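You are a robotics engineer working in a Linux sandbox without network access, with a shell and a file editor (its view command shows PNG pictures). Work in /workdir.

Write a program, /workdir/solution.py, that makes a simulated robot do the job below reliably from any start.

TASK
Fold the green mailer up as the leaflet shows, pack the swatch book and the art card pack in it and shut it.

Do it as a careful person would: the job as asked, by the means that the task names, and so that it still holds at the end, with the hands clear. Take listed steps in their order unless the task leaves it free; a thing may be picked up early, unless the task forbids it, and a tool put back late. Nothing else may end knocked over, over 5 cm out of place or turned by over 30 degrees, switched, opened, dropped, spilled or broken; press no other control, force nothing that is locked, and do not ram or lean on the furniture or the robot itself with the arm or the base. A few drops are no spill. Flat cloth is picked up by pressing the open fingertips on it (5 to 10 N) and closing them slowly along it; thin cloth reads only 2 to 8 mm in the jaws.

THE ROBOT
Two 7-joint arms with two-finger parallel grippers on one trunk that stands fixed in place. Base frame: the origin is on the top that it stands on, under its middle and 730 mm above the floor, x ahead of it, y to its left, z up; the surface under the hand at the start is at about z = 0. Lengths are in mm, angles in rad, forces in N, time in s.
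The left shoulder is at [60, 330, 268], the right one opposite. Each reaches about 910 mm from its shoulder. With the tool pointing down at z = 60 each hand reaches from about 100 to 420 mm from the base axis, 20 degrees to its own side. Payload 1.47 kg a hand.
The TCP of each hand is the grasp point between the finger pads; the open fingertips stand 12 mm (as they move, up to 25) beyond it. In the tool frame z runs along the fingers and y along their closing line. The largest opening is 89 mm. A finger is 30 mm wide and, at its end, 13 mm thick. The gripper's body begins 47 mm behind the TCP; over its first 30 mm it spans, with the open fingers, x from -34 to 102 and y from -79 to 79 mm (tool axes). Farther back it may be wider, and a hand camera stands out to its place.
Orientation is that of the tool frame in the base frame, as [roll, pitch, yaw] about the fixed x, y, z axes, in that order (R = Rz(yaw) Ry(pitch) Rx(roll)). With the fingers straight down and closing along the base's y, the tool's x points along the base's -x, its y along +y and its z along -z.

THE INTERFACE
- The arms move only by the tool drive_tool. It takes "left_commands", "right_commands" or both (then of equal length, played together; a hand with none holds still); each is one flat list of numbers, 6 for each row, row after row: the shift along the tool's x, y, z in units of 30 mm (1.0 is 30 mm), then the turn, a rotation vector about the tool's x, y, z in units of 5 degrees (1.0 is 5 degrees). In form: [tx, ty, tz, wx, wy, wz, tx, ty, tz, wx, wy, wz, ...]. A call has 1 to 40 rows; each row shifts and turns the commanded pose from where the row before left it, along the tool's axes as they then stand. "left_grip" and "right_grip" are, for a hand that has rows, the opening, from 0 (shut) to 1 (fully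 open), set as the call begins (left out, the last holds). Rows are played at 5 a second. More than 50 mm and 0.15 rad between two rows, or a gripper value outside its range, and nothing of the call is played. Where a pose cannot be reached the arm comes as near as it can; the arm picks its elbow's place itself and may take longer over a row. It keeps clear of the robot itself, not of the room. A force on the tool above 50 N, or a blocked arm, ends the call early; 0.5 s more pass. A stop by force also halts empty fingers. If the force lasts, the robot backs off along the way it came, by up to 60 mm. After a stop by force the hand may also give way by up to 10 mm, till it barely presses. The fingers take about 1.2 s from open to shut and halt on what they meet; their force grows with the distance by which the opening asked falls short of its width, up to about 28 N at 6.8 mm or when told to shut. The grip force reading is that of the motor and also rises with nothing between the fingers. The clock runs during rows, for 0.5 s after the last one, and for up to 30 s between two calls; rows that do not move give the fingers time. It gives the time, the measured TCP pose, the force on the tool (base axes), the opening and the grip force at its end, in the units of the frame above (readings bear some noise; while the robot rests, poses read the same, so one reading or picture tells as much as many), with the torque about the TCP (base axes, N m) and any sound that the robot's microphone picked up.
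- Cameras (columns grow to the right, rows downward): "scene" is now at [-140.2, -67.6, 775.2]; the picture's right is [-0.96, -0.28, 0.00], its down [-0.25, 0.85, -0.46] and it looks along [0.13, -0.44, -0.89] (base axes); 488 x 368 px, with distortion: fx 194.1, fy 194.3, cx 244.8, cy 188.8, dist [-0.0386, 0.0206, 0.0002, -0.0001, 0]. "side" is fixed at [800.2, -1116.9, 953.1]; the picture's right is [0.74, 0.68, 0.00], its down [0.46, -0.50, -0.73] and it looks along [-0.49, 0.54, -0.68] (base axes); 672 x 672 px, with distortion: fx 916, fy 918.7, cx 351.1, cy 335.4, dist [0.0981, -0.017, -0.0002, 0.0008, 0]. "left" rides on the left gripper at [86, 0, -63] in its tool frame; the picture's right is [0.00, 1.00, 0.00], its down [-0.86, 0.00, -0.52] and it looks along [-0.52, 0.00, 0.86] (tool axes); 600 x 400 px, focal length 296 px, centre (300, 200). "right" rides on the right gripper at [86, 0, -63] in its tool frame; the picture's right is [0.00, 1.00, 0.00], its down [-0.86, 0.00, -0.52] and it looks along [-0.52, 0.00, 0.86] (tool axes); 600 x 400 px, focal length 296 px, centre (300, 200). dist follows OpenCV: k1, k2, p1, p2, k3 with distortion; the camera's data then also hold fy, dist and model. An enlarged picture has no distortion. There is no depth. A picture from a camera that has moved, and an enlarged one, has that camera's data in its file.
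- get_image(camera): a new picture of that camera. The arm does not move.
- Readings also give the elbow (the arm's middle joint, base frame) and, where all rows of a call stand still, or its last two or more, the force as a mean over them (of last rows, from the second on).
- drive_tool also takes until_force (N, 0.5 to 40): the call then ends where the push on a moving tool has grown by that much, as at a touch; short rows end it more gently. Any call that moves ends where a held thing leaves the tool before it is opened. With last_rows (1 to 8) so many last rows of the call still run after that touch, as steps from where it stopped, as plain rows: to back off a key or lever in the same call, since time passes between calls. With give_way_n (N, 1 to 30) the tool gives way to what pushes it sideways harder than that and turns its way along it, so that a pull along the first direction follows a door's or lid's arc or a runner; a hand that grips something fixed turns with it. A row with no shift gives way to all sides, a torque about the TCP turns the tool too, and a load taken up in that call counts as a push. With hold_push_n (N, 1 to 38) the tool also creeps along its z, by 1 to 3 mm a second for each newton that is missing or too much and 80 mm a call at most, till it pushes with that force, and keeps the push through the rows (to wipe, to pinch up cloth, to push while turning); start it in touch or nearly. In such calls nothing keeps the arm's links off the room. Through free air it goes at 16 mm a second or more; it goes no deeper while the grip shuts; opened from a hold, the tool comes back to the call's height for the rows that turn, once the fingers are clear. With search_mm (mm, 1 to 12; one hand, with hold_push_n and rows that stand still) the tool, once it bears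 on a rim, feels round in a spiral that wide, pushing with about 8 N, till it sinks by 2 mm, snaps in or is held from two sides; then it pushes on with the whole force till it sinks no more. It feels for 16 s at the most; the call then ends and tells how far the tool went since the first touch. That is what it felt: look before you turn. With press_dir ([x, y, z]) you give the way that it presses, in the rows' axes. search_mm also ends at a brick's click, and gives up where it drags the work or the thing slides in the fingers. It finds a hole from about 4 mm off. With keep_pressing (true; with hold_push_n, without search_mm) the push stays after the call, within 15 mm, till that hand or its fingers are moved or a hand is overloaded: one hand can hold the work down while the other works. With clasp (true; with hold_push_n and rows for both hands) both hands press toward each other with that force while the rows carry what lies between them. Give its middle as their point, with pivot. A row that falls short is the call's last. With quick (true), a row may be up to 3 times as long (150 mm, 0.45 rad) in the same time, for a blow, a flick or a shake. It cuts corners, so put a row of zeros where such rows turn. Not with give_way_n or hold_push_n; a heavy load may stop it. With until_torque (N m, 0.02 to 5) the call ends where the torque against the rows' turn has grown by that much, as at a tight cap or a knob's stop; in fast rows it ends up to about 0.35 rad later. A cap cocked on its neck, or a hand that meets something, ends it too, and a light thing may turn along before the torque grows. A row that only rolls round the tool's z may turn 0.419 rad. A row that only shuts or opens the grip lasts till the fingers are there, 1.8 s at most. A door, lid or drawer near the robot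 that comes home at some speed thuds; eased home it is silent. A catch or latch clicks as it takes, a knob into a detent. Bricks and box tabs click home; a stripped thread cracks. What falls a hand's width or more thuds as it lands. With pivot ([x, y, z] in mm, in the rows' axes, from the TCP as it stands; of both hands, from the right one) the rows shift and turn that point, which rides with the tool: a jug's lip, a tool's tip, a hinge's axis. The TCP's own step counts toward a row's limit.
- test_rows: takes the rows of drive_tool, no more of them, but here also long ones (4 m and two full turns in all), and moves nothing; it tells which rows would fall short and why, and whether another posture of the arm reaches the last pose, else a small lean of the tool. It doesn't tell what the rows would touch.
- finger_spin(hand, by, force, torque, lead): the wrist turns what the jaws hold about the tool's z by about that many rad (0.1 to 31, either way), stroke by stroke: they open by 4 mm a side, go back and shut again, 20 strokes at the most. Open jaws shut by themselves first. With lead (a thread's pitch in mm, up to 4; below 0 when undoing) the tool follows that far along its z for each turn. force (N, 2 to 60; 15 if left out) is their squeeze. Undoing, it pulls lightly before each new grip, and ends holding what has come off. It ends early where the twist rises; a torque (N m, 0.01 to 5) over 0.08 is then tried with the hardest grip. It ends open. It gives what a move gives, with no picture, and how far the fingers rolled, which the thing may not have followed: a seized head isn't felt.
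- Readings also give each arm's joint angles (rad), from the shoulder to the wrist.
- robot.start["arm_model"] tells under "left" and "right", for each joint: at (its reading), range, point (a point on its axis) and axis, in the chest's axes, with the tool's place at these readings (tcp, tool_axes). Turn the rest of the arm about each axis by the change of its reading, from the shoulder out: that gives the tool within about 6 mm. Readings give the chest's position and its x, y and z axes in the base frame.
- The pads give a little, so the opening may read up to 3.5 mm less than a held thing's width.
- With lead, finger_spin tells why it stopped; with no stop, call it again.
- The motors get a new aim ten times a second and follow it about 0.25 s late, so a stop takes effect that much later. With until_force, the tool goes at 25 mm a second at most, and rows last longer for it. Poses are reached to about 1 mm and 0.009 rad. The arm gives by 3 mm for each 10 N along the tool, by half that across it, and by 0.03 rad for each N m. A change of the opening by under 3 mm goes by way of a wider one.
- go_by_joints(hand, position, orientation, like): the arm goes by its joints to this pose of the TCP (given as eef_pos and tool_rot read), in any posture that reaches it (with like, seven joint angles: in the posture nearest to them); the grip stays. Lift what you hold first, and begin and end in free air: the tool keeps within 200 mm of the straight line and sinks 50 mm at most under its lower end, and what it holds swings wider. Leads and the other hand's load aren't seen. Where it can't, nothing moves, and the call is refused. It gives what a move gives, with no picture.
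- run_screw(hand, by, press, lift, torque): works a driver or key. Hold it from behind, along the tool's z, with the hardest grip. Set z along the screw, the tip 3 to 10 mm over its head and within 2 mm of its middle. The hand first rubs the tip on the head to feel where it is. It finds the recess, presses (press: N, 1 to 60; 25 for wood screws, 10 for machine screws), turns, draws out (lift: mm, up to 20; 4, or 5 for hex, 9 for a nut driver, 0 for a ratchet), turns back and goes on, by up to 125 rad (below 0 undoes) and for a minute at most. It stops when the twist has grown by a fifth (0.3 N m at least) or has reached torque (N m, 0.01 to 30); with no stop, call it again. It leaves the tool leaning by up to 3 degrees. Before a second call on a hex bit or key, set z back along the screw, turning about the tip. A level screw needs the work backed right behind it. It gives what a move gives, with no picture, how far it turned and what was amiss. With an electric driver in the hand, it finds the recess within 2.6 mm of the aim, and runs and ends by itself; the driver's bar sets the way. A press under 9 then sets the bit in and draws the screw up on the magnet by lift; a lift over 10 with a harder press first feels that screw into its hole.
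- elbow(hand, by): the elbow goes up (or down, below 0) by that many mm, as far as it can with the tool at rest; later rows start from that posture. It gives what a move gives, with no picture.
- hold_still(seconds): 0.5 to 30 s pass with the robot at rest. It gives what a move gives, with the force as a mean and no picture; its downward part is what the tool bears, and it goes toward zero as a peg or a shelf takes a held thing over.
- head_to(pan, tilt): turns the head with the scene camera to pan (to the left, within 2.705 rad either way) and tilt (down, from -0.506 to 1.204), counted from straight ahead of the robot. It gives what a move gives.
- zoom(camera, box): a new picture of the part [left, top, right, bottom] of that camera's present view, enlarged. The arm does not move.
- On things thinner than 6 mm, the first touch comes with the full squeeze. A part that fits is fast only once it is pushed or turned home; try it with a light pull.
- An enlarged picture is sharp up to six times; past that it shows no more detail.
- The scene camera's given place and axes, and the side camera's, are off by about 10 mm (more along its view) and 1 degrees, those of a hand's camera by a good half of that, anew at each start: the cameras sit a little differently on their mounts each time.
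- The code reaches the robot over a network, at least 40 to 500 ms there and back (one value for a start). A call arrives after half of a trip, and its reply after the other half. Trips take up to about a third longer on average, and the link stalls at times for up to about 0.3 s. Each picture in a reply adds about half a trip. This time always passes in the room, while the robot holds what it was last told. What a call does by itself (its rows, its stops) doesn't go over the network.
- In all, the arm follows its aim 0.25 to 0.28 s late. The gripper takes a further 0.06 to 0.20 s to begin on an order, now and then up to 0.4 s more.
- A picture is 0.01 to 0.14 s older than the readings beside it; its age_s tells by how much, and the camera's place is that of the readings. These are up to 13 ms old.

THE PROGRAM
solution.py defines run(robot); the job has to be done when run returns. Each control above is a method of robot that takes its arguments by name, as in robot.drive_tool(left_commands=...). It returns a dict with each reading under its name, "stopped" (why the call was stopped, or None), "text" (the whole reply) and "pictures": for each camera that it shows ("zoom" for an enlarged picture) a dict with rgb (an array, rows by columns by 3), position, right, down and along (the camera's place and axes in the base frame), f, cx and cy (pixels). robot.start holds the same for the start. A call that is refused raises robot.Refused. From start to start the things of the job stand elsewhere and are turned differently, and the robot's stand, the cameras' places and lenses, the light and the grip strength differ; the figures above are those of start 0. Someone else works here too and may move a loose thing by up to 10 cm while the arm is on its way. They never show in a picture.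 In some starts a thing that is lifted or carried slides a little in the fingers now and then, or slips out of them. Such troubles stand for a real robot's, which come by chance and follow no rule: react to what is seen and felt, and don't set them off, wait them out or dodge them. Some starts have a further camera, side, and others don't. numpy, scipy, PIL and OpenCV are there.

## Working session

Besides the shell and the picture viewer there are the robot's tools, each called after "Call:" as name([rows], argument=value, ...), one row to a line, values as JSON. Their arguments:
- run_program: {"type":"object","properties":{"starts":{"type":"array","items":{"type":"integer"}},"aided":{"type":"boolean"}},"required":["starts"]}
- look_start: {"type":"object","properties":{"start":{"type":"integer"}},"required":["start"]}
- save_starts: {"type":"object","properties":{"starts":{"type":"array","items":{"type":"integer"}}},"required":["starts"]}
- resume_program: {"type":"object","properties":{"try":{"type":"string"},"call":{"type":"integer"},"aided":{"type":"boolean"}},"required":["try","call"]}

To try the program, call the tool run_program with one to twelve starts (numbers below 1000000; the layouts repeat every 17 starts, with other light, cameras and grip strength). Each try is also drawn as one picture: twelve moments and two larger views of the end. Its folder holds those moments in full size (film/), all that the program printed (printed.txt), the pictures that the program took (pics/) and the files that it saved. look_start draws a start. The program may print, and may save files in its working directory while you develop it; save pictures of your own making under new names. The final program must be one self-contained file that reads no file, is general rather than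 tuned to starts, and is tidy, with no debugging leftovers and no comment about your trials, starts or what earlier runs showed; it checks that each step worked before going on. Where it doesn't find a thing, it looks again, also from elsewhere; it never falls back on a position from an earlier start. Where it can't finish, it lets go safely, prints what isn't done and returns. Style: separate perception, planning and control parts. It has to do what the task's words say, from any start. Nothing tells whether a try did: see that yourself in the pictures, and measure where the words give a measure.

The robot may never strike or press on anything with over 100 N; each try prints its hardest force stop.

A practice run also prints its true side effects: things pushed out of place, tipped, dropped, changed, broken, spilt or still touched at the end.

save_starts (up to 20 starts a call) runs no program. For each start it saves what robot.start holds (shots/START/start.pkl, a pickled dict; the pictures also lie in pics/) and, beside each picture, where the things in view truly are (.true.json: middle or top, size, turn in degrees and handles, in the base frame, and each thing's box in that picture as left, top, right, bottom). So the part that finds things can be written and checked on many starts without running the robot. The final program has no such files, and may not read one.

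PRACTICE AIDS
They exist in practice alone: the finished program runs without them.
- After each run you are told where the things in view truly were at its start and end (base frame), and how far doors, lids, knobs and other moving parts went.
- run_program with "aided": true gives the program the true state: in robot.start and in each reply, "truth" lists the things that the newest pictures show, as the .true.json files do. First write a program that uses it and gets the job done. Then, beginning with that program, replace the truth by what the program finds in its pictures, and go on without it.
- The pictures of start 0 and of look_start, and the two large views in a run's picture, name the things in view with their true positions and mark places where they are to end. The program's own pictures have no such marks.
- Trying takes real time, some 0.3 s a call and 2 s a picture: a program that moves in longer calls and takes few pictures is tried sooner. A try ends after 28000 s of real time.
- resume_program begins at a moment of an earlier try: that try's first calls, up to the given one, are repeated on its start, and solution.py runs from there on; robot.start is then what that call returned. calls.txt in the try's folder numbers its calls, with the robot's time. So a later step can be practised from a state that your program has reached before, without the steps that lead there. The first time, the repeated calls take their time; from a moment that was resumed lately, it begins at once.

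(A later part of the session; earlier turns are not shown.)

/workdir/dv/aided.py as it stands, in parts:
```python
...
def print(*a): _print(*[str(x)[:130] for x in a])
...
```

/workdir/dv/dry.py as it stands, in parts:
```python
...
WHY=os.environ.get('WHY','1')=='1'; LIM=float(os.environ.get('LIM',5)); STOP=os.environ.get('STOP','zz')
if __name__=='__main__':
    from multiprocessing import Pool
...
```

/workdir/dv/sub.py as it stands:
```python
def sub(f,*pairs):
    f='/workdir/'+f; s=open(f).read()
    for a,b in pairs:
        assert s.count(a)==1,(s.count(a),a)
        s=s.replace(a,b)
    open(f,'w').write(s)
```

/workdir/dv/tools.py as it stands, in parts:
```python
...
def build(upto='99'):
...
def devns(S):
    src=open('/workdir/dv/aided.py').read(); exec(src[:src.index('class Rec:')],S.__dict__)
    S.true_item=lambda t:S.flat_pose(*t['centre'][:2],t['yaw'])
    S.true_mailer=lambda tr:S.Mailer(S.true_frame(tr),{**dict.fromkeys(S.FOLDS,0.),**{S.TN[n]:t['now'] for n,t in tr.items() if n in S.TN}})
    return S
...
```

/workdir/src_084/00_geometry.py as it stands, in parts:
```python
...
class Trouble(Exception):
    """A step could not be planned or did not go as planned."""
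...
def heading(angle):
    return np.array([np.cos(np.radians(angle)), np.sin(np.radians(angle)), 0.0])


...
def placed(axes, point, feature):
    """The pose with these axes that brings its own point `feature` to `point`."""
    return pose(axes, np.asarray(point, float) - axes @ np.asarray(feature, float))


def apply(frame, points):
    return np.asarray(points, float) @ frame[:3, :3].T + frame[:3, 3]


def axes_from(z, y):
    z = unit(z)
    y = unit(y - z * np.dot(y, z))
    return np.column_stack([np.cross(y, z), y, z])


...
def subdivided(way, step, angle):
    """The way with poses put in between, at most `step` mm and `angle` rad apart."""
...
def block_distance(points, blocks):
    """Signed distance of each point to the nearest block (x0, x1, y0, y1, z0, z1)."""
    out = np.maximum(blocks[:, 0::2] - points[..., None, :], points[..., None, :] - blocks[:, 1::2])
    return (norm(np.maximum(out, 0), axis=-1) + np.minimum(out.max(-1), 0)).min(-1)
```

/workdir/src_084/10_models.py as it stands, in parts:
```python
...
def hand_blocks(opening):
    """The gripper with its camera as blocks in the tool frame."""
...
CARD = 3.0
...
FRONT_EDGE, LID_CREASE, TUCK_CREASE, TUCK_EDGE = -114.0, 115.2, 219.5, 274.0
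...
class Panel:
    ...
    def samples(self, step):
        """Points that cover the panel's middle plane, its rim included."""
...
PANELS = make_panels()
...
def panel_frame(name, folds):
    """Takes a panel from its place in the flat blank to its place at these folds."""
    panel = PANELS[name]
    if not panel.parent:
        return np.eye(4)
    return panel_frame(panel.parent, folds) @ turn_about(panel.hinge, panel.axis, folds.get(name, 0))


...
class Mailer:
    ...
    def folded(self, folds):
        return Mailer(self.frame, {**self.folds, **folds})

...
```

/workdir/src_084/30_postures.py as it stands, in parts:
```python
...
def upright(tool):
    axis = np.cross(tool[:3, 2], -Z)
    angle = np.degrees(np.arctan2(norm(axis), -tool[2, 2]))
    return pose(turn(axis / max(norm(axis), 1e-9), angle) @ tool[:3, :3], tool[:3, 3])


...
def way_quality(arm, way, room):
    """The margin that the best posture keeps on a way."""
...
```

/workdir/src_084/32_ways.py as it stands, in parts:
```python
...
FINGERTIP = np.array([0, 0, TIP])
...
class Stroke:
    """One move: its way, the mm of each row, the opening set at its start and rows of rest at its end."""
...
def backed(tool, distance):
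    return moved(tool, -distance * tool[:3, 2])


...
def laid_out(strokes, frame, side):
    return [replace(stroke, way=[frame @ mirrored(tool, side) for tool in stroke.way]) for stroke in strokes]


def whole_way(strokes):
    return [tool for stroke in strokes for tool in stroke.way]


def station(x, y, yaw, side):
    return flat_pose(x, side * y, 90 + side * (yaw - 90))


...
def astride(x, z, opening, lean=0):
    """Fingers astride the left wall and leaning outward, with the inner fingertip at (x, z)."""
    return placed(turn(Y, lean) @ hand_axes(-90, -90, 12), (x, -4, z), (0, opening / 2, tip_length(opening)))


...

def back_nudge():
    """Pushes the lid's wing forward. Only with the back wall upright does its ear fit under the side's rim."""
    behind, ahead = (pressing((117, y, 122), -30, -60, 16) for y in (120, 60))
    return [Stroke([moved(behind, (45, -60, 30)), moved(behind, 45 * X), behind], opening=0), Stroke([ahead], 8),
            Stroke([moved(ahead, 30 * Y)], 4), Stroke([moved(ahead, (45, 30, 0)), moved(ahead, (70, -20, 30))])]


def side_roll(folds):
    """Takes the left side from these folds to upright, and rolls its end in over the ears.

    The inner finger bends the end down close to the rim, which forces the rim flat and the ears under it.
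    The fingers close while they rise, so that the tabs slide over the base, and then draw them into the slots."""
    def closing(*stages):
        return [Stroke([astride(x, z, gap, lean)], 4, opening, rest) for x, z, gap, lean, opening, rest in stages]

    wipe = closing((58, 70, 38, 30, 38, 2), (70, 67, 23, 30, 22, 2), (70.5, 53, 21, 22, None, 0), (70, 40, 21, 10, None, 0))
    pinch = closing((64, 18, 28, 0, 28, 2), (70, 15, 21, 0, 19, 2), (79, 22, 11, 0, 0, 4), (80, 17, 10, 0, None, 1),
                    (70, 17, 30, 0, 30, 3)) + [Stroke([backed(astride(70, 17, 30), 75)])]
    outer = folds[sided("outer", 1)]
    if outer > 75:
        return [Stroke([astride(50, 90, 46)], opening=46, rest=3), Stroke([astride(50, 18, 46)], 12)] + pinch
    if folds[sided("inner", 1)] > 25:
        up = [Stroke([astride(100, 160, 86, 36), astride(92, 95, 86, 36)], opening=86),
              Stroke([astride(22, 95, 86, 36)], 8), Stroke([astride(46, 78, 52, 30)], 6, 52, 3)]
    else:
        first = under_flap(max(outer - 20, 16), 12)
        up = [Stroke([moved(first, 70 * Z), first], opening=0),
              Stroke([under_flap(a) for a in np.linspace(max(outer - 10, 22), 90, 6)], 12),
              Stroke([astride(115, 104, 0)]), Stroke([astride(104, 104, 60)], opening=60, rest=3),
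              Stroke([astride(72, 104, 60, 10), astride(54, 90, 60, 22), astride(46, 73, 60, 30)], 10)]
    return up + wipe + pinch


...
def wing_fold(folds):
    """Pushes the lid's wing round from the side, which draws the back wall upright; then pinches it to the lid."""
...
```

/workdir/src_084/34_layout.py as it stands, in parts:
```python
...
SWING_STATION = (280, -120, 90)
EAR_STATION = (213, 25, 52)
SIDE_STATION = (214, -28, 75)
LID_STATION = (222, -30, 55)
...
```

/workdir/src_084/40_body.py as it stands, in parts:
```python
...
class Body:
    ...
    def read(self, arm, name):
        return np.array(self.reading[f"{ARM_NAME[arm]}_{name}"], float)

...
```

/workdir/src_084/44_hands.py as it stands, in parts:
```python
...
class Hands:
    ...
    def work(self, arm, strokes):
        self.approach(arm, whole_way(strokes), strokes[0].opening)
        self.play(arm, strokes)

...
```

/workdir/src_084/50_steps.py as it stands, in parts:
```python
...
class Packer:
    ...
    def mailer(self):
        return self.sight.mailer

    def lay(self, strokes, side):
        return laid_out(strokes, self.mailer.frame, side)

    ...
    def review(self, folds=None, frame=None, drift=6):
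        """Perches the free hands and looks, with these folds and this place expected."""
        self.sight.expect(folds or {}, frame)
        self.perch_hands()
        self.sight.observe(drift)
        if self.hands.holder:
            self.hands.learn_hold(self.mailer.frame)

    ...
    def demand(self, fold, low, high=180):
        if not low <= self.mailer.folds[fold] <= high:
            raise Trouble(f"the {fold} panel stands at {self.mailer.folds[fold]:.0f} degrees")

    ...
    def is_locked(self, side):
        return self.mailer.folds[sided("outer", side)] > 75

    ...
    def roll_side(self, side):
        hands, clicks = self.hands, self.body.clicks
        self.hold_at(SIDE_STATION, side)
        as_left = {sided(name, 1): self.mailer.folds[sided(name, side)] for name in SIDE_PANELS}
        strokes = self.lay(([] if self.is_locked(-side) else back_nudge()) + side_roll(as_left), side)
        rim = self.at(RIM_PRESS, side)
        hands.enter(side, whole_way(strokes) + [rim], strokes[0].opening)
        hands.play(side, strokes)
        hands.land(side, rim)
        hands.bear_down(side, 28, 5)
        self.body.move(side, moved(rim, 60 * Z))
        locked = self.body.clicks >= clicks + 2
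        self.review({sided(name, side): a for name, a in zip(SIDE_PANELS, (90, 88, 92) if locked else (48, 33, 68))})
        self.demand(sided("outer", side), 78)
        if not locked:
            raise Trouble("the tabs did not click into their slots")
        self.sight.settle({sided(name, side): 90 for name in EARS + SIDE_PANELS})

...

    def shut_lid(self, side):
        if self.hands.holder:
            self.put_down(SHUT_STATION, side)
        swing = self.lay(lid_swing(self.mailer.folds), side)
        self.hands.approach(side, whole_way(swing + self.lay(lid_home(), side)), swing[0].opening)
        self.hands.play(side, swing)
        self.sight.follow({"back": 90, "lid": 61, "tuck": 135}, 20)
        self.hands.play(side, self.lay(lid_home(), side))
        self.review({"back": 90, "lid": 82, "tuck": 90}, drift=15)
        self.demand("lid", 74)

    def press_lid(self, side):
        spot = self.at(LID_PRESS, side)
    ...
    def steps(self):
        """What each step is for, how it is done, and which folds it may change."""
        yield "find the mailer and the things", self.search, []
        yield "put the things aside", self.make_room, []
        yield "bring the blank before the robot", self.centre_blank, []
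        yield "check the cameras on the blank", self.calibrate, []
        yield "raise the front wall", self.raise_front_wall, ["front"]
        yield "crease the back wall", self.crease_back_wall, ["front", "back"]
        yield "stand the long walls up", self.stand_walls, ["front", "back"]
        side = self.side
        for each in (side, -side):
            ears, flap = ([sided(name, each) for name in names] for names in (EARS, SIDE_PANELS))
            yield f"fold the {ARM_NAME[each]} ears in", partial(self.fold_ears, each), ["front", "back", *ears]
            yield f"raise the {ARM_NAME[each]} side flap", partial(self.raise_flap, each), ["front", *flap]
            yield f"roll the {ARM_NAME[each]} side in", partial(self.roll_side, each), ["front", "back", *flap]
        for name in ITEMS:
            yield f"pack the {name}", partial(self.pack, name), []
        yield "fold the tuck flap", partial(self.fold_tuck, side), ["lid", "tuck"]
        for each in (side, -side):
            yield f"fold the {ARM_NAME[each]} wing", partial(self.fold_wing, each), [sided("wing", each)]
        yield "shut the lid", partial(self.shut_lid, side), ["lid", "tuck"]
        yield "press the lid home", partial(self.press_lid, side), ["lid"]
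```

```bash
cd /workdir && awk '/== s8/,/== s9/' runs/083_start22/log.txt | cut -c1-170 | sed 's/roll the right //'; awk '/== s9/,/== s10/' runs/083_start2/log.txt | cut -c1-170 | sed 's/roll the left //'; grep -E "^-- e(19|20|21|22) " runs/084_start6/log.txt
```

```text
== s8 @319 raise the right side f F9 (213,27,105) fr88 ba83 bel-35 fer90 ber92 or40 
334  go_by r p[257, -77, 190] w0 F[-1, 2, 8][0, 0, 0]  
335  drive r p[202, -144, 176] w0 F[0, 1, 5][0, 0, 0]   | ba83 bel-35
337  drive r p[134, -117, 145] w0 F[0, 1, 6][-1, 0, 0]   | ba83 ber92 bel-35
339  drive r p[192, -101, 146] w0 F[0, 1, 7][0, 0, 0]   | ba92 ber92 li4
341  drive r p[163, -109, 146] w0 F[-1, -1, 7][-1, 0, 1]   | ba91 ber92
343  drive r p[229, -163, 175] w0 F[0, 0, 5][0, 0, 0]   | ba91 bel-35
345  drive r p[275, -192, 41] w0 F[0, 0, 4][0, -1, 0]   | ba91 or40 bel-35
347  drive r p[242, -68, 127] w0 F[0, 0, 5][1, -1, 0]   | ba90 ber92 ir4 or88 tr5
349  drive r p[252, -80, 128] w0 F[0, 1, 5][0, 0, 0]   | ba90 ber92 ir4 or82 tr4
351  drive r p[256, -99, 124] w59 F[0, 0, 5][0, -1, 1]   | ba90 ber92 ir4 or88 tr4
353  drive r p[243, -49, 77] w60 F[0, 1, 5][0, -3, 2]   | ba90 ber92 ir11 or90 tr69
355  drive r p[244, -53, 83] w38 F[0, 2, 5][0, -3, 2]   | ba90 ber92 ir9 or90 tr72
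357  drive r p[246, -59, 83] w24 F[-1, 2, 7][1, -3, 1]   | ba90 ber92 ir8 or90 tr80
359  drive r p[247, -56, 78] w23 F[0, -1, 0][-1, -1, 3] stopped in row 3 (right hand): the held thing left the tool; 
360  drive r p[247, -55, 74] w23 F[0, 0, -1][0, -1, 9]   | ba90 ber92 ir23 or90 tr100
362  drive r p[245, -50, 63] w22 F[0, -1, 4][0, 0, 5]   | ba90 ber91 ir51 or90 tr99
364  drive r p[242, -45, 41] w28 F[0, -1, 0][0, 2, 2]   | ba90 ber90 ir61 or90 tr99
366  drive r p[243, -46, 41] w25 F[1, -2, 0][-2, 1, 6]   | ba90 ber89 ir68 or89 tr94
368  drive r p[244, -52, 45] w9 F[0, 2, 2][2, -2, -3]   | ba90 ber90 ir109 or90 tr71
370  drive r p[244, -51, 44] w9 F[0, 3, 1][-2, -4, 8]   | ba90 ber90 ir109 or90 tr71
372  drive r p[244, -51, 40] w30 F[-1, 0, 0][0, 0, 0]   | ba90 ber90 ir101 or90 tr78
374  drive r p[258, -46, 114] w30 F[0, -1, 1][0, 0, 0]   | ba90 ber90 ir101 or90 tr78
376  drive r p[237, -51, 101] w0 F[-2, 0, 0][0, 1, 0]   | ba90 ber90 ir100 or90 tr79
378  drive r p[239, -51, 91] w0 F[0, -1, 1][0, 1, 1] stopped in row 6 (right hand): the force on the tool changed heard: click, click | ba90 ber90 ir99 or9
380  drive r p[239, -50, 91] w0 F[0, 0, 0][-2, -1, 9]   | ba90 ber90 ir99 or90 tr81
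382  drive r p[239, -50, 90] w0 F[0, 0, 1][-6, -2, 17]   | ba90 ber90 ir93 or90 tr88
384  drive r p[239, -50, 89] w0 F[1, 0, 0][-10, -3, 23]   | ba90 ber90 ir86 or90 tr94
386  drive r p[239, -49, 89] w0 F[0, 0, -1][-9, -5, 28]   | ba90 ber90 ir86 or90 tr94
388  drive r p[239, -53, 151] w0 F[0, 0, 0][1, 0, 0]   | ba90 ir86 or90 tr93
390  go_by r p[359, -188, 380] w0 F[1, 0, 0][0, -1, 0]  
-- e37 observe  s0.97 1.0,-0.5,0.1 ir86+6 tr93-5  4s
== s9 @333 side in F30 (213,28,105) fr88 ba90 bel-35 fer90 ir86 tr93 
== s9 @356 raise the left side fl F2 (214,-29,74) fr88 ba83 fel87 ber-33 li9 bel92 ol40 
371   go_by l p[260, 80, 190] w0 F[0, 1, 0][0, 0, 0]  
372   drive l p[207, 145, 174] w0 F[0, 1, 0][0, 0, 0]   | ba83 ber-33 li9
374   drive l p[137, 117, 146] w0 F[0, -1, 0][1, 0, 0]   | ba83 ber-33 li9 bel92
376   drive l p[196, 102, 145] w0 F[0, 0, 0][1, 0, 0]   | ba92 li9 bel92
378   drive l p[166, 110, 146] w0 F[0, -1, 0][0, 0, 0]   | ba92 ber-33 li9 bel92
380   drive l p[233, 164, 177] w0 F[0, 0, 0][0, -1, 1]   | ba92 ber-33 li9
382   drive l p[280, 193, 39] w0 F[1, 1, 1][0, 0, 0]   | ba92 ber-33 li9 ol40
384   drive l p[246, 68, 127] w0 F[0, 0, 1][0, -1, 2]   | ba80 li7 bel92 il4 ol87 tl4
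386   drive l p[254, 81, 127] w0 F[-1, 0, 0][1, -1, 2]   | ba80 ber-32 bel92 il4 ol80 tl4
388   drive l p[259, 99, 124] w60 F[0, 1, -1][0, -2, 2]   | ba80 ber-32 bel92 il4 ol86 tl4
390   drive l p[246, 49, 77] w61 F[0, 1, 2][0, -1, 1]   | ba80 li7 bel93 il14 ol90 tl67
392   drive l p[248, 52, 82] w39 F[1, -1, 2][0, 2, 1]   | ba81 li7 bel92 il12 ol88 tl74
394   drive l p[248, 58, 83] w24 F[0, 0, 3][-1, 0, 0]   | ba81 li7 bel93 il11 ol89 tl79
396   drive l p[248, 57, 78] w23 F[0, 0, 2][0, 0, 0] stopped in row 3 (left hand): the held thing left the tool;  
397   drive l p[248, 55, 74] w22 F[-1, -2, 7][0, 0, 0]   | ba82 li7 bel92 il48 ol89 tl84
399   drive l p[246, 50, 63] w22 F[0, -1, 3][0, 1, -1]   | ba82 li7 bel89 il71 ol89 tl84
401   drive l p[244, 45, 43] w28 F[0, -2, 0][0, 1, 0]   | ba83 li7 bel89 il78 ol89 tl84
403   drive l p[245, 46, 41] w21 F[0, -2, 2][1, 1, 2]   | ba83 li7 bel89 il84 ol89 tl83
405   drive l p[245, 51, 45] w9 F[0, -1, -4][0, 2, 2]   | ba83 li8 bel90 il110 ol90 tl70
407   drive l p[245, 50, 42] w9 F[-2, 0, 3][0, 0, 0]   | ba83 li8 bel90 il109 ol90 tl71
409   drive l p[246, 51, 41] w30 F[0, 0, 0][1, 0, 1]   | ba83 li8 bel90 il107 ol90 tl72
411   drive l p[260, 47, 114] w30 F[0, -1, 0][1, 0, 0]   | ba83 li8 bel90 il107 ol90 tl72
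413   drive l p[241, 50, 101] w0 F[-1, 0, 1][0, 0, 0]   | ba83 li8 bel90 il107 ol90 tl72
415   drive l p[241, 50, 92] w0 F[0, -1, -1][0, 2, 2] stopped in row 5 (left hand): the force on the tool changed   | ba83 li8 bel89 il100 ol90 tl79
417   drive l p[242, 50, 91] w0 F[-1, -2, 6][1, 2, 0]   | ba83 li8 bel89 il99 ol90 tl80
419   drive l p[242, 49, 91] w0 F[-4, 1, 14][1, 2, 0]  heard: click, click | ba83 li8 bel90 il99 ol90 tl81
421   drive l p[241, 49, 90] w0 F[-10, 3, 27][1, 2, -1]   | ba83 li8 bel91 il96 ol90 tl83
423   drive l p[242, 48, 90] w0 F[-10, 5, 28][2, 2, -1]   | ba83 li8 bel91 il94 ol90 tl85
425   drive l p[240, 53, 151] w0 F[0, 0, 0][0, 0, 0]   | ba83 li8 bel90 il94 ol90 tl85
427   go_by l p[360, 188, 381] w0 F[0, 0, 0][0, 0, 0]  
-- e35 observe  s0.83 0.7,-0.5,0.3   3s
== s10 @370 side in F30 (214,-29,74) fr88 ba83 fel89 ber-32 li8 il94 tl85 ol90 
-- e19 observe  s0.90 -1.0,0.5,-0.2   4s
-- e20 observe  s0.93 0.3,0.5,-0.2 bel-22-7  4s
-- e21 observe  s0.97 -0.0,0.3,-0.0   3s
-- e22 observe  s0.92 -0.3,0.4,-0.1   4s
```

```bash
cd /workdir && export OMP_NUM_THREADS=1 OPENBLAS_NUM_THREADS=1 && cat > /tmp/a.py <<'E'
import sys; sys.path.insert(0,'/workdir/dv')
from tools import *
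import numpy as np
S=build('59')
def clear(strokes,folds,names=('wing left','lid','tuck','back')):
    m=S.Mailer(np.eye(4)).folded(folds); P={n:S.apply(S.panel_frame(n,m.folds),S.PANELS[n].samples(3)) for n in names}
    op=0; last=None; out=[]
    for s in strokes:
        op=s.opening if s.opening is not None else op
        way=S.subdivided(([last] if last is not None else [])+s.way,5,.05); last=s.way[-1]
        best=(99,)
        for t in way:
            for n,p in P.items():
                q=S.apply(S.inv(t),p); d=S.block_distance(q,S.hand_blocks(op))
                if d.min()<best[0]: k=d.argmin(); best=(d.min(),n,q[k].round().astype(int).tolist())
        out.append(f"{best[0]:.0f}"+(f"{best[1][:2]}{best[2]}" if best[0]<6 else ''))
    return ' '.join(out)
if __name__=='__main__':
  for b,l in((92,0),(92,5),(92,9),(88,9),(85,9)):
    print(b,l,clear(S.side_roll({'outer left':40,'inner left':0}),{'back':b,'lid':l,'wing left':5}))
E
python3 /tmp/a.py; grep -n "def block_distance" -A12 src/00_geometry.py
```

```text
92 0 59 22 22 36 18 18 23 19 17 17 19 18 18 18 18
92 5 55 19 19 32 13 13 19 15 10 10 13 12 12 12 12
92 9 51 19 19 26 12 12 19 13 4wi[-60, 7, -79] 4wi[-60, -14, -80] 8 7 7 7 7
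88 9 58 19 19 33 16 16 22 18 14 14 17 16 16 17 17
85 9 63 24 24 38 22 22 26 23 21 21 24 23 23 23 23
117:def block_distance(points, blocks):
118-    """Signed distance of each point to the nearest block (x0, x1, y0, y1, z0, z1)."""
119-    out = np.maximum(blocks[:, 0::2] - points[..., None, :], points[..., None, :] - blocks[:, 1::2])
120-    return (norm(np.maximum(out, 0), axis=-1) + np.minimum(out.max(-1), 0)).min(-1)
121-
122-
```

```bash
cd /workdir && sh lg 084_start3 200 | tail -14; awk '/fold the right wing F/,/press the lid home F/' runs/084_start3/log.txt | cut -c1-175 | sed 's/shut the lid //'
```

```text
s9 @246 roll the left side in F34 (212,-28,75) fr88 ba87 ber-20 fel90 il86 tl93 ol90 
s10 @278 fold the right ears in F9 (214,-24,128) fel89 fr88 il86 tl93 ol90 bel89 ba86 fer89 ber90 
s11 @309 raise the right side f F3 (211,28,105) fel90 fr88 il86 tl93 ol90 bel89 ba86 fer89 ber90 or41 
s12 @323 roll the right side in F32 (212,28,105) fel90 fr88 il86 tl93 ol90 bel89 ba86 fer90 ir87 tr93 
s13 @351 pack the swatch book F2 (236,1,90) tl93 fel90 ol90 il86 bel89 fr88 ba86 tr93 TROUBLE the swatch book has been moved v89
s14 @372 pack the swatch book F1 (236,1,90) tl93 tr93 fel89 fer90 ol90 or90 il86 ir87 
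s15 @395 pack the art card pack F2 (236,1,90) tl93 ol90 fel89 il86 bel89 fr88 ba86 tr93 ir87 TROUBLE stopped in row 11 (right hand): the held thing left the tool v110
s16 @428 pack the art card pack F2 (236,-1,90) tr93 tl93 fer89 fel89 or90 ol90 ir87 il86 
s17 @450 fold the tuck flap F7 (222,-27,55) fer89 fr87 ir87 tr93 or90 ber89 ba84 fel89 il86 tl93 
s18 @471 fold the left wing F5 (222,-28,55) fer89 fr87 ir87 tr93 or90 ber90 ba91 fel89 il86 tl93 
s19 @485 fold the right wing F3 (222,32,125) fel90 fr87 il86 tl93 ol90 bel90 wl89 ba91 fer90 ir87 tr92 
s20 @515 shut the lid F7 (246,-75,90) tu100 wr88 li65 tr92 fer89 or90 ir87 fr84 ber90 tl93 wl89 fel89 TROUBLE the lid panel stands at 63 degrees v162
s21 @568 shut the lid F7 (209,-77,89) tr92 li87 fer89 wr89 tu92 fr85 or90 ir87 ber90 tl93 fel89 wl89 
s22 @613 press the lid home F27 (209,-78,89) tr92 fer89 li90 wr89 tu90 fr85 or90 ir87 ber90 tl93 fel89 wl89 
== s19 @485 fold the right wing F3 (222,32,125) fel90 fr87 il86 tl93 ol90 bel90 wl89 ba91 fer90 ir87 tr92 
516  drive l p[290, -24, 49] w3 F[-1, 1, 0][-1, 0, 0]   | ba91 fr87 wl89
518  drive l p[290, -24, 49] w44 F[0, 0, 0][1, 0, 0]   | ba91 fr87 wl89
520  drive l p[323, -15, 133] w44 F[0, 0, 0][1, 0, 0]   | ba91 fr87 wr88 wl89 tu49
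522  go_by l p[359, 188, 381] w44 F[1, 0, 1][-1, 0, 0]  
-- e65 observe  s0.90 -0.4,-0.2,-0.1   6s
526  go_by l p[274, 72, 250] w44 F[0, 1, 0][1, 1, 0]  
527  drive l p[191, -74, 236] w44 F[0, -1, -1][1, 0, 0]   | ba91 wr88 wl89 tu49
-- e66 confirm  -0.5,-0.2,0.1   3s
531  drive l p[191, -74, 237] w44 F[0, 1, 1][0, -1, 0]   | ba91 wr88 wl89 tu49
533  drive l p[190, -75, 191] w44 F[1, 0, 2][1, -1, 0]   | ba91 wr88 wl89 tu92
535  drive l p[192, -75, 173] w41 F[1, 2, 6][0, 0, 0]   | ba91 wr88 li4 wl89 tu125
537  drive l p[194, -75, 165] w30 F[1, 0, 4][0, 0, 0]   | ba91 fr87 wr88 li3 wl89 tu139
539  drive l p[268, -75, 102] w31 F[0, 1, 3][0, 0, 0]   | ba91 fr87 wr88 li61 wl89 tu135
-- e67 follow  s0.85 -0.5,-0.9,-0.1   5s
543  drive l p[276, -75, 90] w32 F[1, 0, 1][1, 0, 0]   | ba91 fr87 wr88 li70 wl89 tu128
545  drive l p[276, -75, 96] w37 F[0, 0, 2][0, 0, 0]   | ba91 fr85 wr88 li68 wl89 tu114
547  drive l p[277, -75, 100] w41 F[0, -1, 1][1, 0, 0]   | ba91 fr84 wr88 li68 wl89 tu102
549  drive l p[286, -75, 104] w56 F[-1, 1, 2][0, 0, 0]   | ba91 fr84 wr88 li68 wl89 tu100
551  drive l p[290, -74, 108] w66 F[0, 2, 2][0, 0, 0]   | ba91 fr84 wr88 li68 wl89 tu100
553  drive l p[294, -75, 82] w67 F[0, 2, 7][0, -1, -1]   | fr84 wr89 li91 wl89 tu88
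555  drive l p[296, -74, 95] w66 F[0, 0, 1][0, -1, 0]   | fr84 wr89 li81 wl89 tu96
557  drive l p[296, -74, 159] w66 F[0, 0, 0][0, 0, 0]   | fr84 wr88 li65 wl89 tu100
559  go_by l p[359, 188, 380] w66 F[0, 0, 0][1, 0, 1]  
-- e68 observe  s0.85 -0.3,-1.4,0.1 tu100+6  6s
== s20 @515 F7 (246,-75,90) tu100 wr88 li65 tr92 fer89 or90 ir87 fr84 ber90 tl93 wl89 fel89 TROUBLE the lid panel stands at 63 degrees v162
-- e69 observe  s0.86 -0.4,-0.6,-0.0 tu100+5  8s
569  go_by l p[303, -76, 172] w66 F[0, 0, 1][1, 0, 0]  
570  drive l p[303, -75, 157] w57 F[0, 0, 0][0, 0, 0]   | fr84 wr88 li65 wl89 tu100
-- e70 confirm  -0.4,-0.6,-0.0   3s
574  drive l p[303, -75, 158] w57 F[0, 0, -1][-1, 0, 0]   | fr84 wr88 li65 wl89 tu100
576  drive l p[286, -75, 105] w57 F[0, 0, 0][1, 0, 0]   | ba91 fr84 wr88 li65 wl89 tu100
578  drive l p[286, -75, 105] w53 F[-1, 0, 0][1, 0, 0]   | ba91 fr84 wr88 li65 wl89 tu100
580  drive l p[284, -75, 103] w49 F[1, 0, -1][0, 1, 0]   | ba91 fr84 wr88 li65 wl89 tu100
582  drive l p[284, -75, 102] w45 F[0, 0, 0][0, 0, 0]   | ba91 fr84 wr88 li65 wl89 tu100
584  drive l p[283, -75, 102] w41 F[1, 1, 2][0, 0, 0]   | fr84 wr88 li66 wl89 tu100
586  drive l p[282, -74, 101] w36 F[0, 0, 1][0, 0, -1]   | fr84 wr88 li67 wl89 tu100
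588  drive l p[281, -76, 100] w29 F[0, 0, 1][0, 0, 0]   | fr84 wr88 li68 wl89 tu100
590  drive l p[280, -76, 102] w31 F[0, -1, 1][0, 0, -1]   | fr84 wr88 li68 wl89 tu101
-- e71 follow  s0.96 -0.1,-0.7,0.4 tu101+25 li68-7  5s
594  drive l p[266, -78, 94] w32 F[3, -1, 5][0, 0, -1]   | fr85 wr89 li72 wl89 tu100
596  drive l p[266, -76, 97] w36 F[0, 0, 0][0, 0, 0]   | fr85 wr89 li72 wl89 tu100
598  drive l p[269, -75, 101] w39 F[0, 1, 0][0, 0, 0]   | fr85 wr89 li73 wl89 tu100
600  drive l p[278, -76, 104] w56 F[0, 0, 1][1, 1, 0]   | fr85 wr89 li73 wl89 tu100
602  drive l p[281, -75, 108] w66 F[0, 0, 0][0, 1, 0]   | fr85 wr89 li74 wl89 tu99
604  drive l p[288, -77, 81] w68 F[-1, 2, 6][0, 0, 0]   | fr85 wr89 li91 wl89 tu88
606  drive l p[286, -76, 94] w66 F[-1, -1, 1][1, 0, 0]   | fr85 wr89 li87 wl89 tu92
608  drive l p[285, -76, 160] w66 F[0, 0, 0][0, -1, 0]   | fr85 wr89 li87 wl89 tu92
610  go_by l p[359, 187, 381] w66 F[1, 0, 1][-1, 0, 1]  
-- e72 observe  s0.95 -0.4,-1.1,0.1   6s
== s21 @568 F7 (209,-77,89) tr92 li87 fer89 wr89 tu92 fr85 or90 ir87 ber90 tl93 fel89 wl89 
614  press the lid  go_by l p[248, -78, 167] w66 F[1, -1, 1][-1, 1, 0]  
615  press the lid  drive l p[248, -78, 153] w0 F[1, 0, 0][1, 0, -1]  
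-- e73 confirm  -0.4,-1.1,-0.0   3s
618  press the lid  drive l p[248, -77, 124] w0 F[0, -1, -1][-1, 0, -1]  
619  press the lid  drive l p[248, -80, 84] w0 F[0, 0, 1][0, 0, 1] stopped in row 14 (left hand): the force on the tool changed 
620  press the lid  drive l p[248, -80, 84] w0 F[-1, 1, 8][-1, 0, 0]  
621  press the lid  drive l p[248, -80, 84] w0 F[-2, 5, 15][0, 1, 1]  
622  press the lid  drive l p[248, -80, 84] w0 F[-3, 8, 21][1, 0, -1]  
623  press the lid  drive l p[248, -80, 84] w0 F[-5, 9, 24][1, 0, 0]  
625  press the lid  drive l p[248, -79, 86] w0 F[0, 1, 0][0, 0, 0]  
626  press the lid  drive l p[246, -77, 147] w0 F[-1, 0, -1][0, 0, 0]  
627  press the lid  go_by l p[359, 187, 381] w0 F[-1, 0, 0][0, 1, 1]  
-- e74 observe  s0.96 -0.2,-1.5,0.1   6s
== s22 @613 press the lid home F27 (209,-78,89) tr92 fer89 li90 wr89 tu90 fr85 or90 ir87 ber90 tl93 fel89 wl89 
```

```bash
cd /workdir && for s in 7 1 4 9; do echo $s; awk '/fold the right wing F/,/shut the lid F/' runs/084_start$s/log.txt | cut -c1-150 | sed 's/shut the lid //' | tail -n 19; done
```

```text
7
440  drive l p[189, -75, 236] w44 F[0, 1, -1][0, 1, 0]   | ba91 wr87 wl86 tu48
-- e54 confirm  0.3,-0.0,-0.2   2s
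444  drive l p[189, -75, 236] w44 F[0, -1, 0][0, 1, -1]   | ba91 wr87 wl86 tu48
446  drive l p[189, -75, 190] w44 F[1, 1, 3][1, -1, 0]   | ba91 wr87 wl86 tu92
448  drive l p[193, -75, 175] w40 F[1, 0, 5][0, 1, -1]   | ba91 wr87 li5 wl86 tu125
450  drive l p[194, -75, 165] w30 F[1, -1, 3][0, 0, 0]   | ba91 fr87 wr87 wl86 tu137
452  drive l p[271, -76, 102] w31 F[0, 0, 2][0, 0, -1]   | ba91 fr87 wr88 li61 wl88 tu135
-- e55 follow  s0.95 0.2,-1.7,-0.2 il86+4  3s
456  drive l p[277, -75, 90] w31 F[0, 1, 2][-1, 0, 0]   | ba91 fr87 wr88 li70 wl88 tu134
458  drive l p[279, -76, 96] w36 F[-2, -1, 2][1, 0, 0]   | ba91 fr87 wr88 li68 wl88 tu119
460  drive l p[282, -76, 100] w40 F[1, 1, 2][0, 0, 0]   | ba91 fr85 wr88 li68 wl88 tu103
462  drive l p[291, -75, 104] w56 F[-1, -1, 0][-1, 0, -1]   | ba91 fr85 wr88 li67 wl88 tu100
464  drive l p[293, -77, 108] w67 F[0, 0, 1][0, -1, 0]   | ba91 fr85 wr88 li67 wl88 tu100
466  drive l p[298, -77, 82] w67 F[0, 3, 6][1, 0, 0]   | fr85 wr89 li91 wl89 tu88
468  drive l p[298, -77, 94] w66 F[0, 1, -1][-1, 1, 0]   | fr85 wr89 li82 wl89 tu95
470  drive l p[298, -76, 160] w66 F[-1, 0, 0][-1, 0, 0]   | fr85 wr89 li82 wl89 tu95
472  go_by l p[359, 188, 381] w66 F[0, 0, 0][0, 0, 0]  
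-- e56 observe  s0.95 0.6,0.2,0.1   5s
== s18 @428 F7 (251,-76,90) tr93 li82 wr89 tu95 fer89 or90 ir86 fr85 ber90 tl94 wl89 fel89 
1
533  drive l p[188, -77, 235] w44 F[-1, 0, 0][0, 0, 0]   | ba91 wr88 wl88 tu49
-- e65 confirm  0.0,1.2,0.0   3s
537  drive l p[189, -76, 235] w44 F[0, 0, 1][0, 0, -1]   | ba91 wr88 wl88 tu49
539  drive l p[190, -76, 192] w44 F[0, 0, 2][0, 0, -1]   | ba91 wr88 wl88 tu88
541  drive l p[192, -76, 175] w40 F[1, 2, 4][0, 0, 0]   | ba91 wr88 li4 wl88 tu125
543  drive l p[194, -77, 167] w30 F[2, -1, 3][0, 0, 0]   | ba91 wr88 wl88 tu138
545  drive l p[270, -76, 103] w31 F[2, 1, 4][0, -1, 1]   | ba91 fr87 wr88 li61 wl88 tu134
-- e66 follow  s0.86 -0.1,0.4,-0.1   5s
549  drive l p[275, -75, 90] w32 F[1, -1, 2][0, 0, 0]   | ba91 fr87 wr88 li70 wl88 tu131
551  drive l p[275, -76, 97] w37 F[0, 0, 2][0, 0, 0]   | ba91 fr86 wr88 li68 wl88 tu114
553  drive l p[278, -75, 101] w40 F[0, -1, 1][-1, 0, 0]   | ba91 fr85 wr88 li68 wl88 tu101
555  drive l p[287, -75, 104] w56 F[0, 0, 3][0, 0, 0]   | ba91 fr85 wr88 li68 wl88 tu100
557  drive l p[289, -76, 108] w66 F[0, 0, 2][0, 0, 1]   | fr85 wr88 li68 wl88 tu100
559  drive l p[295, -75, 82] w67 F[0, 2, 6][0, 0, 0]   | fr85 wr89 li91 wl89 tu88
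561  drive l p[295, -75, 94] w66 F[0, 0, 0][1, 0, 1]   | fr85 wr89 li82 wl89 tu95
563  drive l p[295, -75, 161] w66 F[0, 0, 0][1, 0, 1]   | fr85 wr89 li82 wl89 tu95
565  go_by l p[359, 188, 381] w66 F[0, 0, 0][0, -1, -1]  
-- e67 observe  s0.94 0.2,0.9,-0.1   6s
== s19 @521 F7 (245,-74,90) tr92 li82 wr89 tu95 fer89 or90 ir87 fr85 ber90 tl92 wl89 fel89 
4
655  drive l p[191, -74, 235] w44 F[0, 0, 0][1, 0, 0]   | ba91 wr88 wl88 tu49
-- e85 confirm  0.7,0.1,0.3   3s
659  drive l p[192, -73, 236] w44 F[0, 0, 1][1, 0, 0]   | ba91 wr88 wl88 tu49
661  drive l p[191, -74, 191] w44 F[0, -1, 2][0, 0, 0]   | ba91 wr88 wl88 tu91
663  drive l p[194, -74, 174] w40 F[2, 2, 4][0, 0, 0]   | ba91 wr88 li5 wl88 tu125
665  drive l p[195, -75, 165] w30 F[2, 1, 4][0, 0, 0]   | ba91 wr88 wl88 tu138
667  drive l p[270, -74, 102] w31 F[2, 1, 5][-1, 1, 0]   | ba91 fr87 wr88 li61 wl88 tu135
-- e86 follow  s0.95 0.1,0.1,0.2 li61-6  4s
671  drive l p[276, -74, 91] w31 F[2, 0, 2][0, 1, 0]   | ba91 fr87 wr88 li69 wl88 tu130
673  drive l p[275, -74, 98] w37 F[-1, 0, 1][0, 0, 1]   | ba91 fr87 wr88 li67 wl88 tu117
675  drive l p[278, -74, 101] w40 F[-2, -1, 2][1, 0, 0]   | ba91 fr87 wr88 li68 wl88 tu102
677  drive l p[286, -73, 104] w56 F[0, -1, 3][-1, 0, -1]   | fr87 wr88 li68 wl88 tu102
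679  drive l p[290, -74, 108] w67 F[0, 0, 2][0, 0, -1]   | fr87 wr88 li68 wl88 tu102
681  drive l p[295, -73, 82] w67 F[-1, -1, 7][0, 0, 0]   | fr87 wr89 li91 wl89 tu88
683  drive l p[296, -73, 94] w66 F[0, 0, 0][0, -1, 1]   | fr87 wr89 li84 wl89 tu94
685  drive l p[296, -73, 161] w66 F[0, 0, 1][1, 0, 0]   | fr87 wr89 li84 wl89 tu94
687  go_by l p[359, 188, 381] w66 F[0, 0, 0][0, 1, -1]  
-- e87 observe  s0.94 0.5,0.1,-0.1 tu94+22  6s
== s19 @643 F7 (243,-73,90) tr93 li84 wr89 fer90 tu94 or90 ir86 fr87 ber90 tl92 fel89 wl89 
9
471  drive l p[185, -74, 236] w44 F[-2, 0, 0][0, 0, 1]   | ba91 wr88 wl87 tu49
-- e58 confirm  -0.3,0.3,-0.3   3s
475  drive l p[186, -73, 236] w44 F[0, 1, 1][0, 0, 0]   | ba91 wr88 wl87 tu49
477  drive l p[186, -74, 192] w44 F[1, -1, 3][0, 0, 0]   | ba91 wr88 wl87 tu89
479  drive l p[188, -74, 175] w40 F[1, -1, 5][0, 1, 0]   | ba91 wr88 li4 wl87 tu125
481  drive l p[191, -73, 166] w30 F[2, 0, 4][0, 0, 0]   | ba91 wr88 wl87 tu138
483  drive l p[266, -74, 103] w31 F[-2, 0, 3][0, 0, 0]   | ba91 fr87 wr88 li61 wl88 tu134
-- e59 follow  s0.94 0.1,-1.0,0.3 li61-5  7s
487  drive l p[270, -72, 91] w31 F[1, 0, 2][0, 0, 0]   | ba91 fr87 wr88 li69 wl88 tu132
489  drive l p[272, -72, 97] w36 F[0, 0, 2][0, 0, 0]   | ba91 fr86 wr88 li68 wl88 tu113
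491  drive l p[275, -73, 101] w40 F[1, 1, 3][0, 0, 1]   | ba91 fr85 wr88 li68 wl88 tu100
493  drive l p[283, -73, 104] w56 F[-1, -2, 0][0, 0, 0]   | fr85 wr88 li69 wl88 tu100
495  drive l p[286, -74, 107] w66 F[-1, -1, 1][0, 0, 0]   | fr85 wr88 li69 wl88 tu100
497  drive l p[292, -73, 82] w67 F[0, 3, 7][0, 0, 0]   | fr85 wr89 li91 wl89 tu88
499  drive l p[292, -73, 95] w66 F[0, 0, 0][0, -1, 0]   | fr85 wr89 li87 wl89 tu92
501  drive l p[292, -73, 160] w66 F[0, 1, 0][0, 0, -1]   | fr85 wr89 li87 wl89 tu92
503  go_by l p[359, 188, 381] w66 F[0, 0, 0][0, 0, 1]  
-- e60 observe  s0.95 -0.0,-0.4,0.4 tu92-6  6s
== s18 @459 F8 (240,-73,90) tr92 li87 fer89 wr89 tu92 or90 ir87 fr85 ber90 tl92 fel89 wl89 
```

```bash
cd /workdir && export OMP_NUM_THREADS=1 OPENBLAS_NUM_THREADS=1 && sh lg 083_start7 170 | tail -4; python3 - <<'E'
import sys; sys.path.insert(0,'dv')
from sub import sub
s=open('src/32_ways.py').read()
old=s[s.index('def back_nudge'):s.index('def side_roll')]
sub('src/32_ways.py',(old,'''def back_squaring(folds):
    """Takes the lid by its wing and sets it and the back wall upright.

    Only then does the side pass the lid, and the ear fit under the side's rim."""
    def gripping(back, lid, out=0):
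        grip = placed(axes_from(-heading(30), -Z), (100, LID_CREASE + 55, CARD / 2), FINGERTIP)
        return panel_frame("lid", {"back": back, "lid": lid}) @ backed(grip, out)

    found = folds["back"], folds["lid"]
    return [Stroke([gripping(*found, 55)], opening=44, rest=2), Stroke([gripping(*found)]),
            Stroke([gripping(*found)], opening=0, rest=5), Stroke([gripping(91, -10), gripping(90, -2)], 6),
            Stroke([gripping(90, -2)], opening=30, rest=3), Stroke([gripping(90, -2, 55)])]


'''),
("""(79, 22, 11, 0, 0, 4), (80, 17, 10, 0, None, 1),
                    (70, 17, 30, 0, 30, 3)) + [Stroke([backed(astride(70, 17, 30), 75)])]""","""(79, 22, 11, 0, 0, 4), (80, 22, 10, 0, 6.5, 2),
                    (80, 11, 10, 0, None, 1), (70, 13, 30, 0, 30, 3)) + [Stroke([backed(astride(70, 17, 30), 75)])]"""))
sub('src/50_steps.py',("([] if self.is_locked(-side) else back_nudge()) + side_roll(as_left), side)","side_roll(as_left), side)"),
("""        as_left = {sided""","""        if not self.is_locked(-side):
            hands.work(side, self.lay(back_squaring(self.mailer.folds), side))
        as_left = {sided"""),
("""        self.review({"back": 90, "lid": 82, "tuck": 90}, drift=15)
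        self.demand("lid", 74)
""","""        self.review({"back": 90, "lid": 82, "tuck": 90}, drift=15)
        if not self.is_tucked_in():
            raise Trouble("the tuck flap has not gone in behind the front wall")
"""),
("""    def shut_lid(self, side):
""","""    def is_tucked_in(self):
        folds = self.mailer.folds
        return folds["lid"] > 58 and folds["lid"] + folds["tuck"] > 152

    def shut_lid(self, side):
        if self.is_tucked_in():
            return
"""))
E
cat > /tmp/b.py <<'E'
exec(open('/tmp/a.py').read().replace("__name__=='__main__'","0"))
for b,l in((70,0),(76,7),(86,5)):
  for o,t,i in((41,3,3),(41,38,66),(30,0,0)):
    f={'back':b,'lid':l,'outer left':o,'top left':t,'inner left':i,'back ear left':90,'front':88,'front ear left':90}
    print(b,l,o,t,i,clear(S.back_squaring(f),f,('outer left','top left','inner left','back ear left')))
E
python3 /tmp/b.py; STOP='roll' LIM=12 timeout 500 python3 dv/dry.py 6 7 | grep -E "roll|side "
```

```text
s17 @514 fold the right wing F5 (223,29,125) fel89 fr86 il88 tl92 ol90 bel90 wl86 ba91 fer89 ir87 tr92 
s18 @544 shut the lid F14 (255,-77,90) tu61 wr88 li48 tr92 fer89 or90 ir87 wl88 fr86 ber90 tl92 ba91 TROUBLE the lid panel stands at 49 degrees v122
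s19 @577 shut the lid F2 (206,-76,91) tu77 wr88 li47 tr92 fer89 fr86 or90 ir87 wl88 ber90 tl91 fel89 TROUBLE the lid panel stands at 50 degrees v133
s20 @603 shut the lid F2 (156,-77,91) tu77 wr88 li47 tr92 fer89 fr86 or90 ir87 wl88 tl91 ber90 fel89 TROUBLE the lid panel stands at 49 degrees v144
70 0 41 3 3 55 51 49 46 46 46
70 0 41 38 66 85 36 43 30 30 30
70 0 30 0 0 84 51 49 47 48 48
76 7 41 3 3 49 46 46 46 46 46
76 7 41 38 66 81 31 34 30 30 30
76 7 30 0 0 79 49 49 48 48 48
86 5 41 3 3 48 44 44 44 46 46
86 5 41 38 66 80 30 30 30 30 30
86 5 30 0 0 78 50 49 49 50 50
 6 put the things aside     leaf=11l[417,222,439] wide=-24r[317,-279,141] 
 6 raise the right side fla wide=8l[253,98,59] 
 6 roll the right side in   plan=-66 TROUBLE the right arm has no clear way
 6 side -1 calls 123
 7 put the things aside     leaf=11r[16,132,31] wide=-6r[301,-102,273] plan=-3 
 7 raise the left side flap wide=8r[253,-98,59] 
 7 roll the left side in    plan=-66 TROUBLE the left arm has no clear way
 7 side 1 calls 136
```

```bash
cd /workdir && export OMP_NUM_THREADS=1 OPENBLAS_NUM_THREADS=1 && cat > /tmp/b.py <<'E'
exec(open('/tmp/a.py').read().replace("__name__=='__main__'","0"))
from itertools import product
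def sq(folds,h,pt,flip=1):
    def gripping(back, lid, out=0):
        grip = S.placed(S.axes_from(-S.heading(h), -S.Z*flip), (pt[0], S.LID_CREASE + pt[1], S.CARD / 2), S.FINGERTIP)
        return S.panel_frame("lid", {"back": back, "lid": lid}) @ S.backed(grip, out)
    found = folds["back"], folds["lid"]; Stroke=S.Stroke
    return [Stroke([gripping(*found, 55)], opening=44, rest=2), Stroke([gripping(*found)]),
            Stroke([gripping(*found)], opening=0, rest=5), Stroke([gripping(91, -10), gripping(90, -2)], 6),
            Stroke([gripping(90, -2)], opening=30, rest=3), Stroke([gripping(90, -2, 55)])]
print(clear(S.wing_fold({'lid':0})[:1],{},('base',)))
for st in('SIDE_STATION','EAR_STATION'):
 for h,pt in((18,(100,55)),(30,(100,55)),(45,(102,62)),(60,(104,64)),(75,(106,65)),(90,(108,66))):
  r=[]
  for flip in(1,-1):
    f={'back':73,'lid':3}
    way=S.whole_way(S.laid_out(sq(f,h,pt,flip),S.station(*getattr(S,st),1),1))
    r.append(round(float(S.way_quality(1,way,S.BARE_ROOM))))
  print(st,h,r,clear(sq(f,h,pt),f,('tuck','lid')))
E
python3 /tmp/b.py
```

```text
99Traceback (most recent call last):
  File "/tmp/b.py", line 18, in <module>
    r.append(round(float(S.way_quality(1,way,S.BARE_ROOM))))
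             ~~~~~^^^^^^^^^^^^^^^^^^^^^^^^^^^^^^^^^^^^^^^^^
OverflowError: cannot convert float infinity to integer
```

```bash
cd /workdir && export OMP_NUM_THREADS=1 OPENBLAS_NUM_THREADS=1 && sed -i 's/round(float(S.way_quality(1,way,S.BARE_ROOM)))/round(max(-999,float(S.way_quality(1,way,S.BARE_ROOM))))/' /tmp/b.py; python3 /tmp/b.py; grep -n "def way_quality" -A14 src/30_postures.py; grep -n "def axes_from" -A6 src/00_geometry.py
```

```text
99
SIDE_STATION 18 [-999, -999] 74 29 18 18 21 21
SIDE_STATION 30 [-999, -999] 67 27 15 15 19 19
SIDE_STATION 45 [-999, -999] 58 26 14 14 18 18
SIDE_STATION 60 [-999, -999] 49 16 13 13 18 18
SIDE_STATION 75 [-999, -999] 40 -3tu[74, 0, -53] -3tu[74, 0, -53] -3tu[74, 11, -53] 18 18
SIDE_STATION 90 [-74, -81] 30 -15tu[93, 0, -68] -15tu[93, 0, -68] -15tu[93, 0, -68] 8 8
EAR_STATION 18 [-42, 2] 74 29 18 18 21 21
EAR_STATION 30 [-12, 27] 67 27 15 15 19 19
EAR_STATION 45 [26, 39] 58 26 14 14 18 18
EAR_STATION 60 [-64, -30] 49 16 13 13 18 18
EAR_STATION 75 [-999, -999] 40 -3tu[74, 0, -53] -3tu[74, 0, -53] -3tu[74, 11, -53] 18 18
EAR_STATION 90 [-999, -999] 30 -15tu[93, 0, -68] -15tu[93, 0, -68] -15tu[93, 0, -68] 8 8
232:def way_quality(arm, way, room):
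233-    """The margin that the best posture keeps on a way."""
234-    starts = postures(arm, way[0])
235-    if not len(starts):
236-        return -np.inf
237-    poses = np.array(subdivided(way, 30, 0.2))
238-    centres, radii = hand_balls(poses[:, :3, :3], poses[:, :3, 3], room.opening)
239-    return min(way_margin(arm, starts, way, room)[0].max(), stand_gap(centres, radii, room).min() + 15,
240-               body_margin(centres, radii, room, [column(1), column(-1)]).min() + 5)
241-
242-
79:def axes_from(z, y):
80-    z = unit(z)
81-    y = unit(y - z * np.dot(y, z))
82-    return np.column_stack([np.cross(y, z), y, z])
83-
84-
85-def difference(a, b):
```

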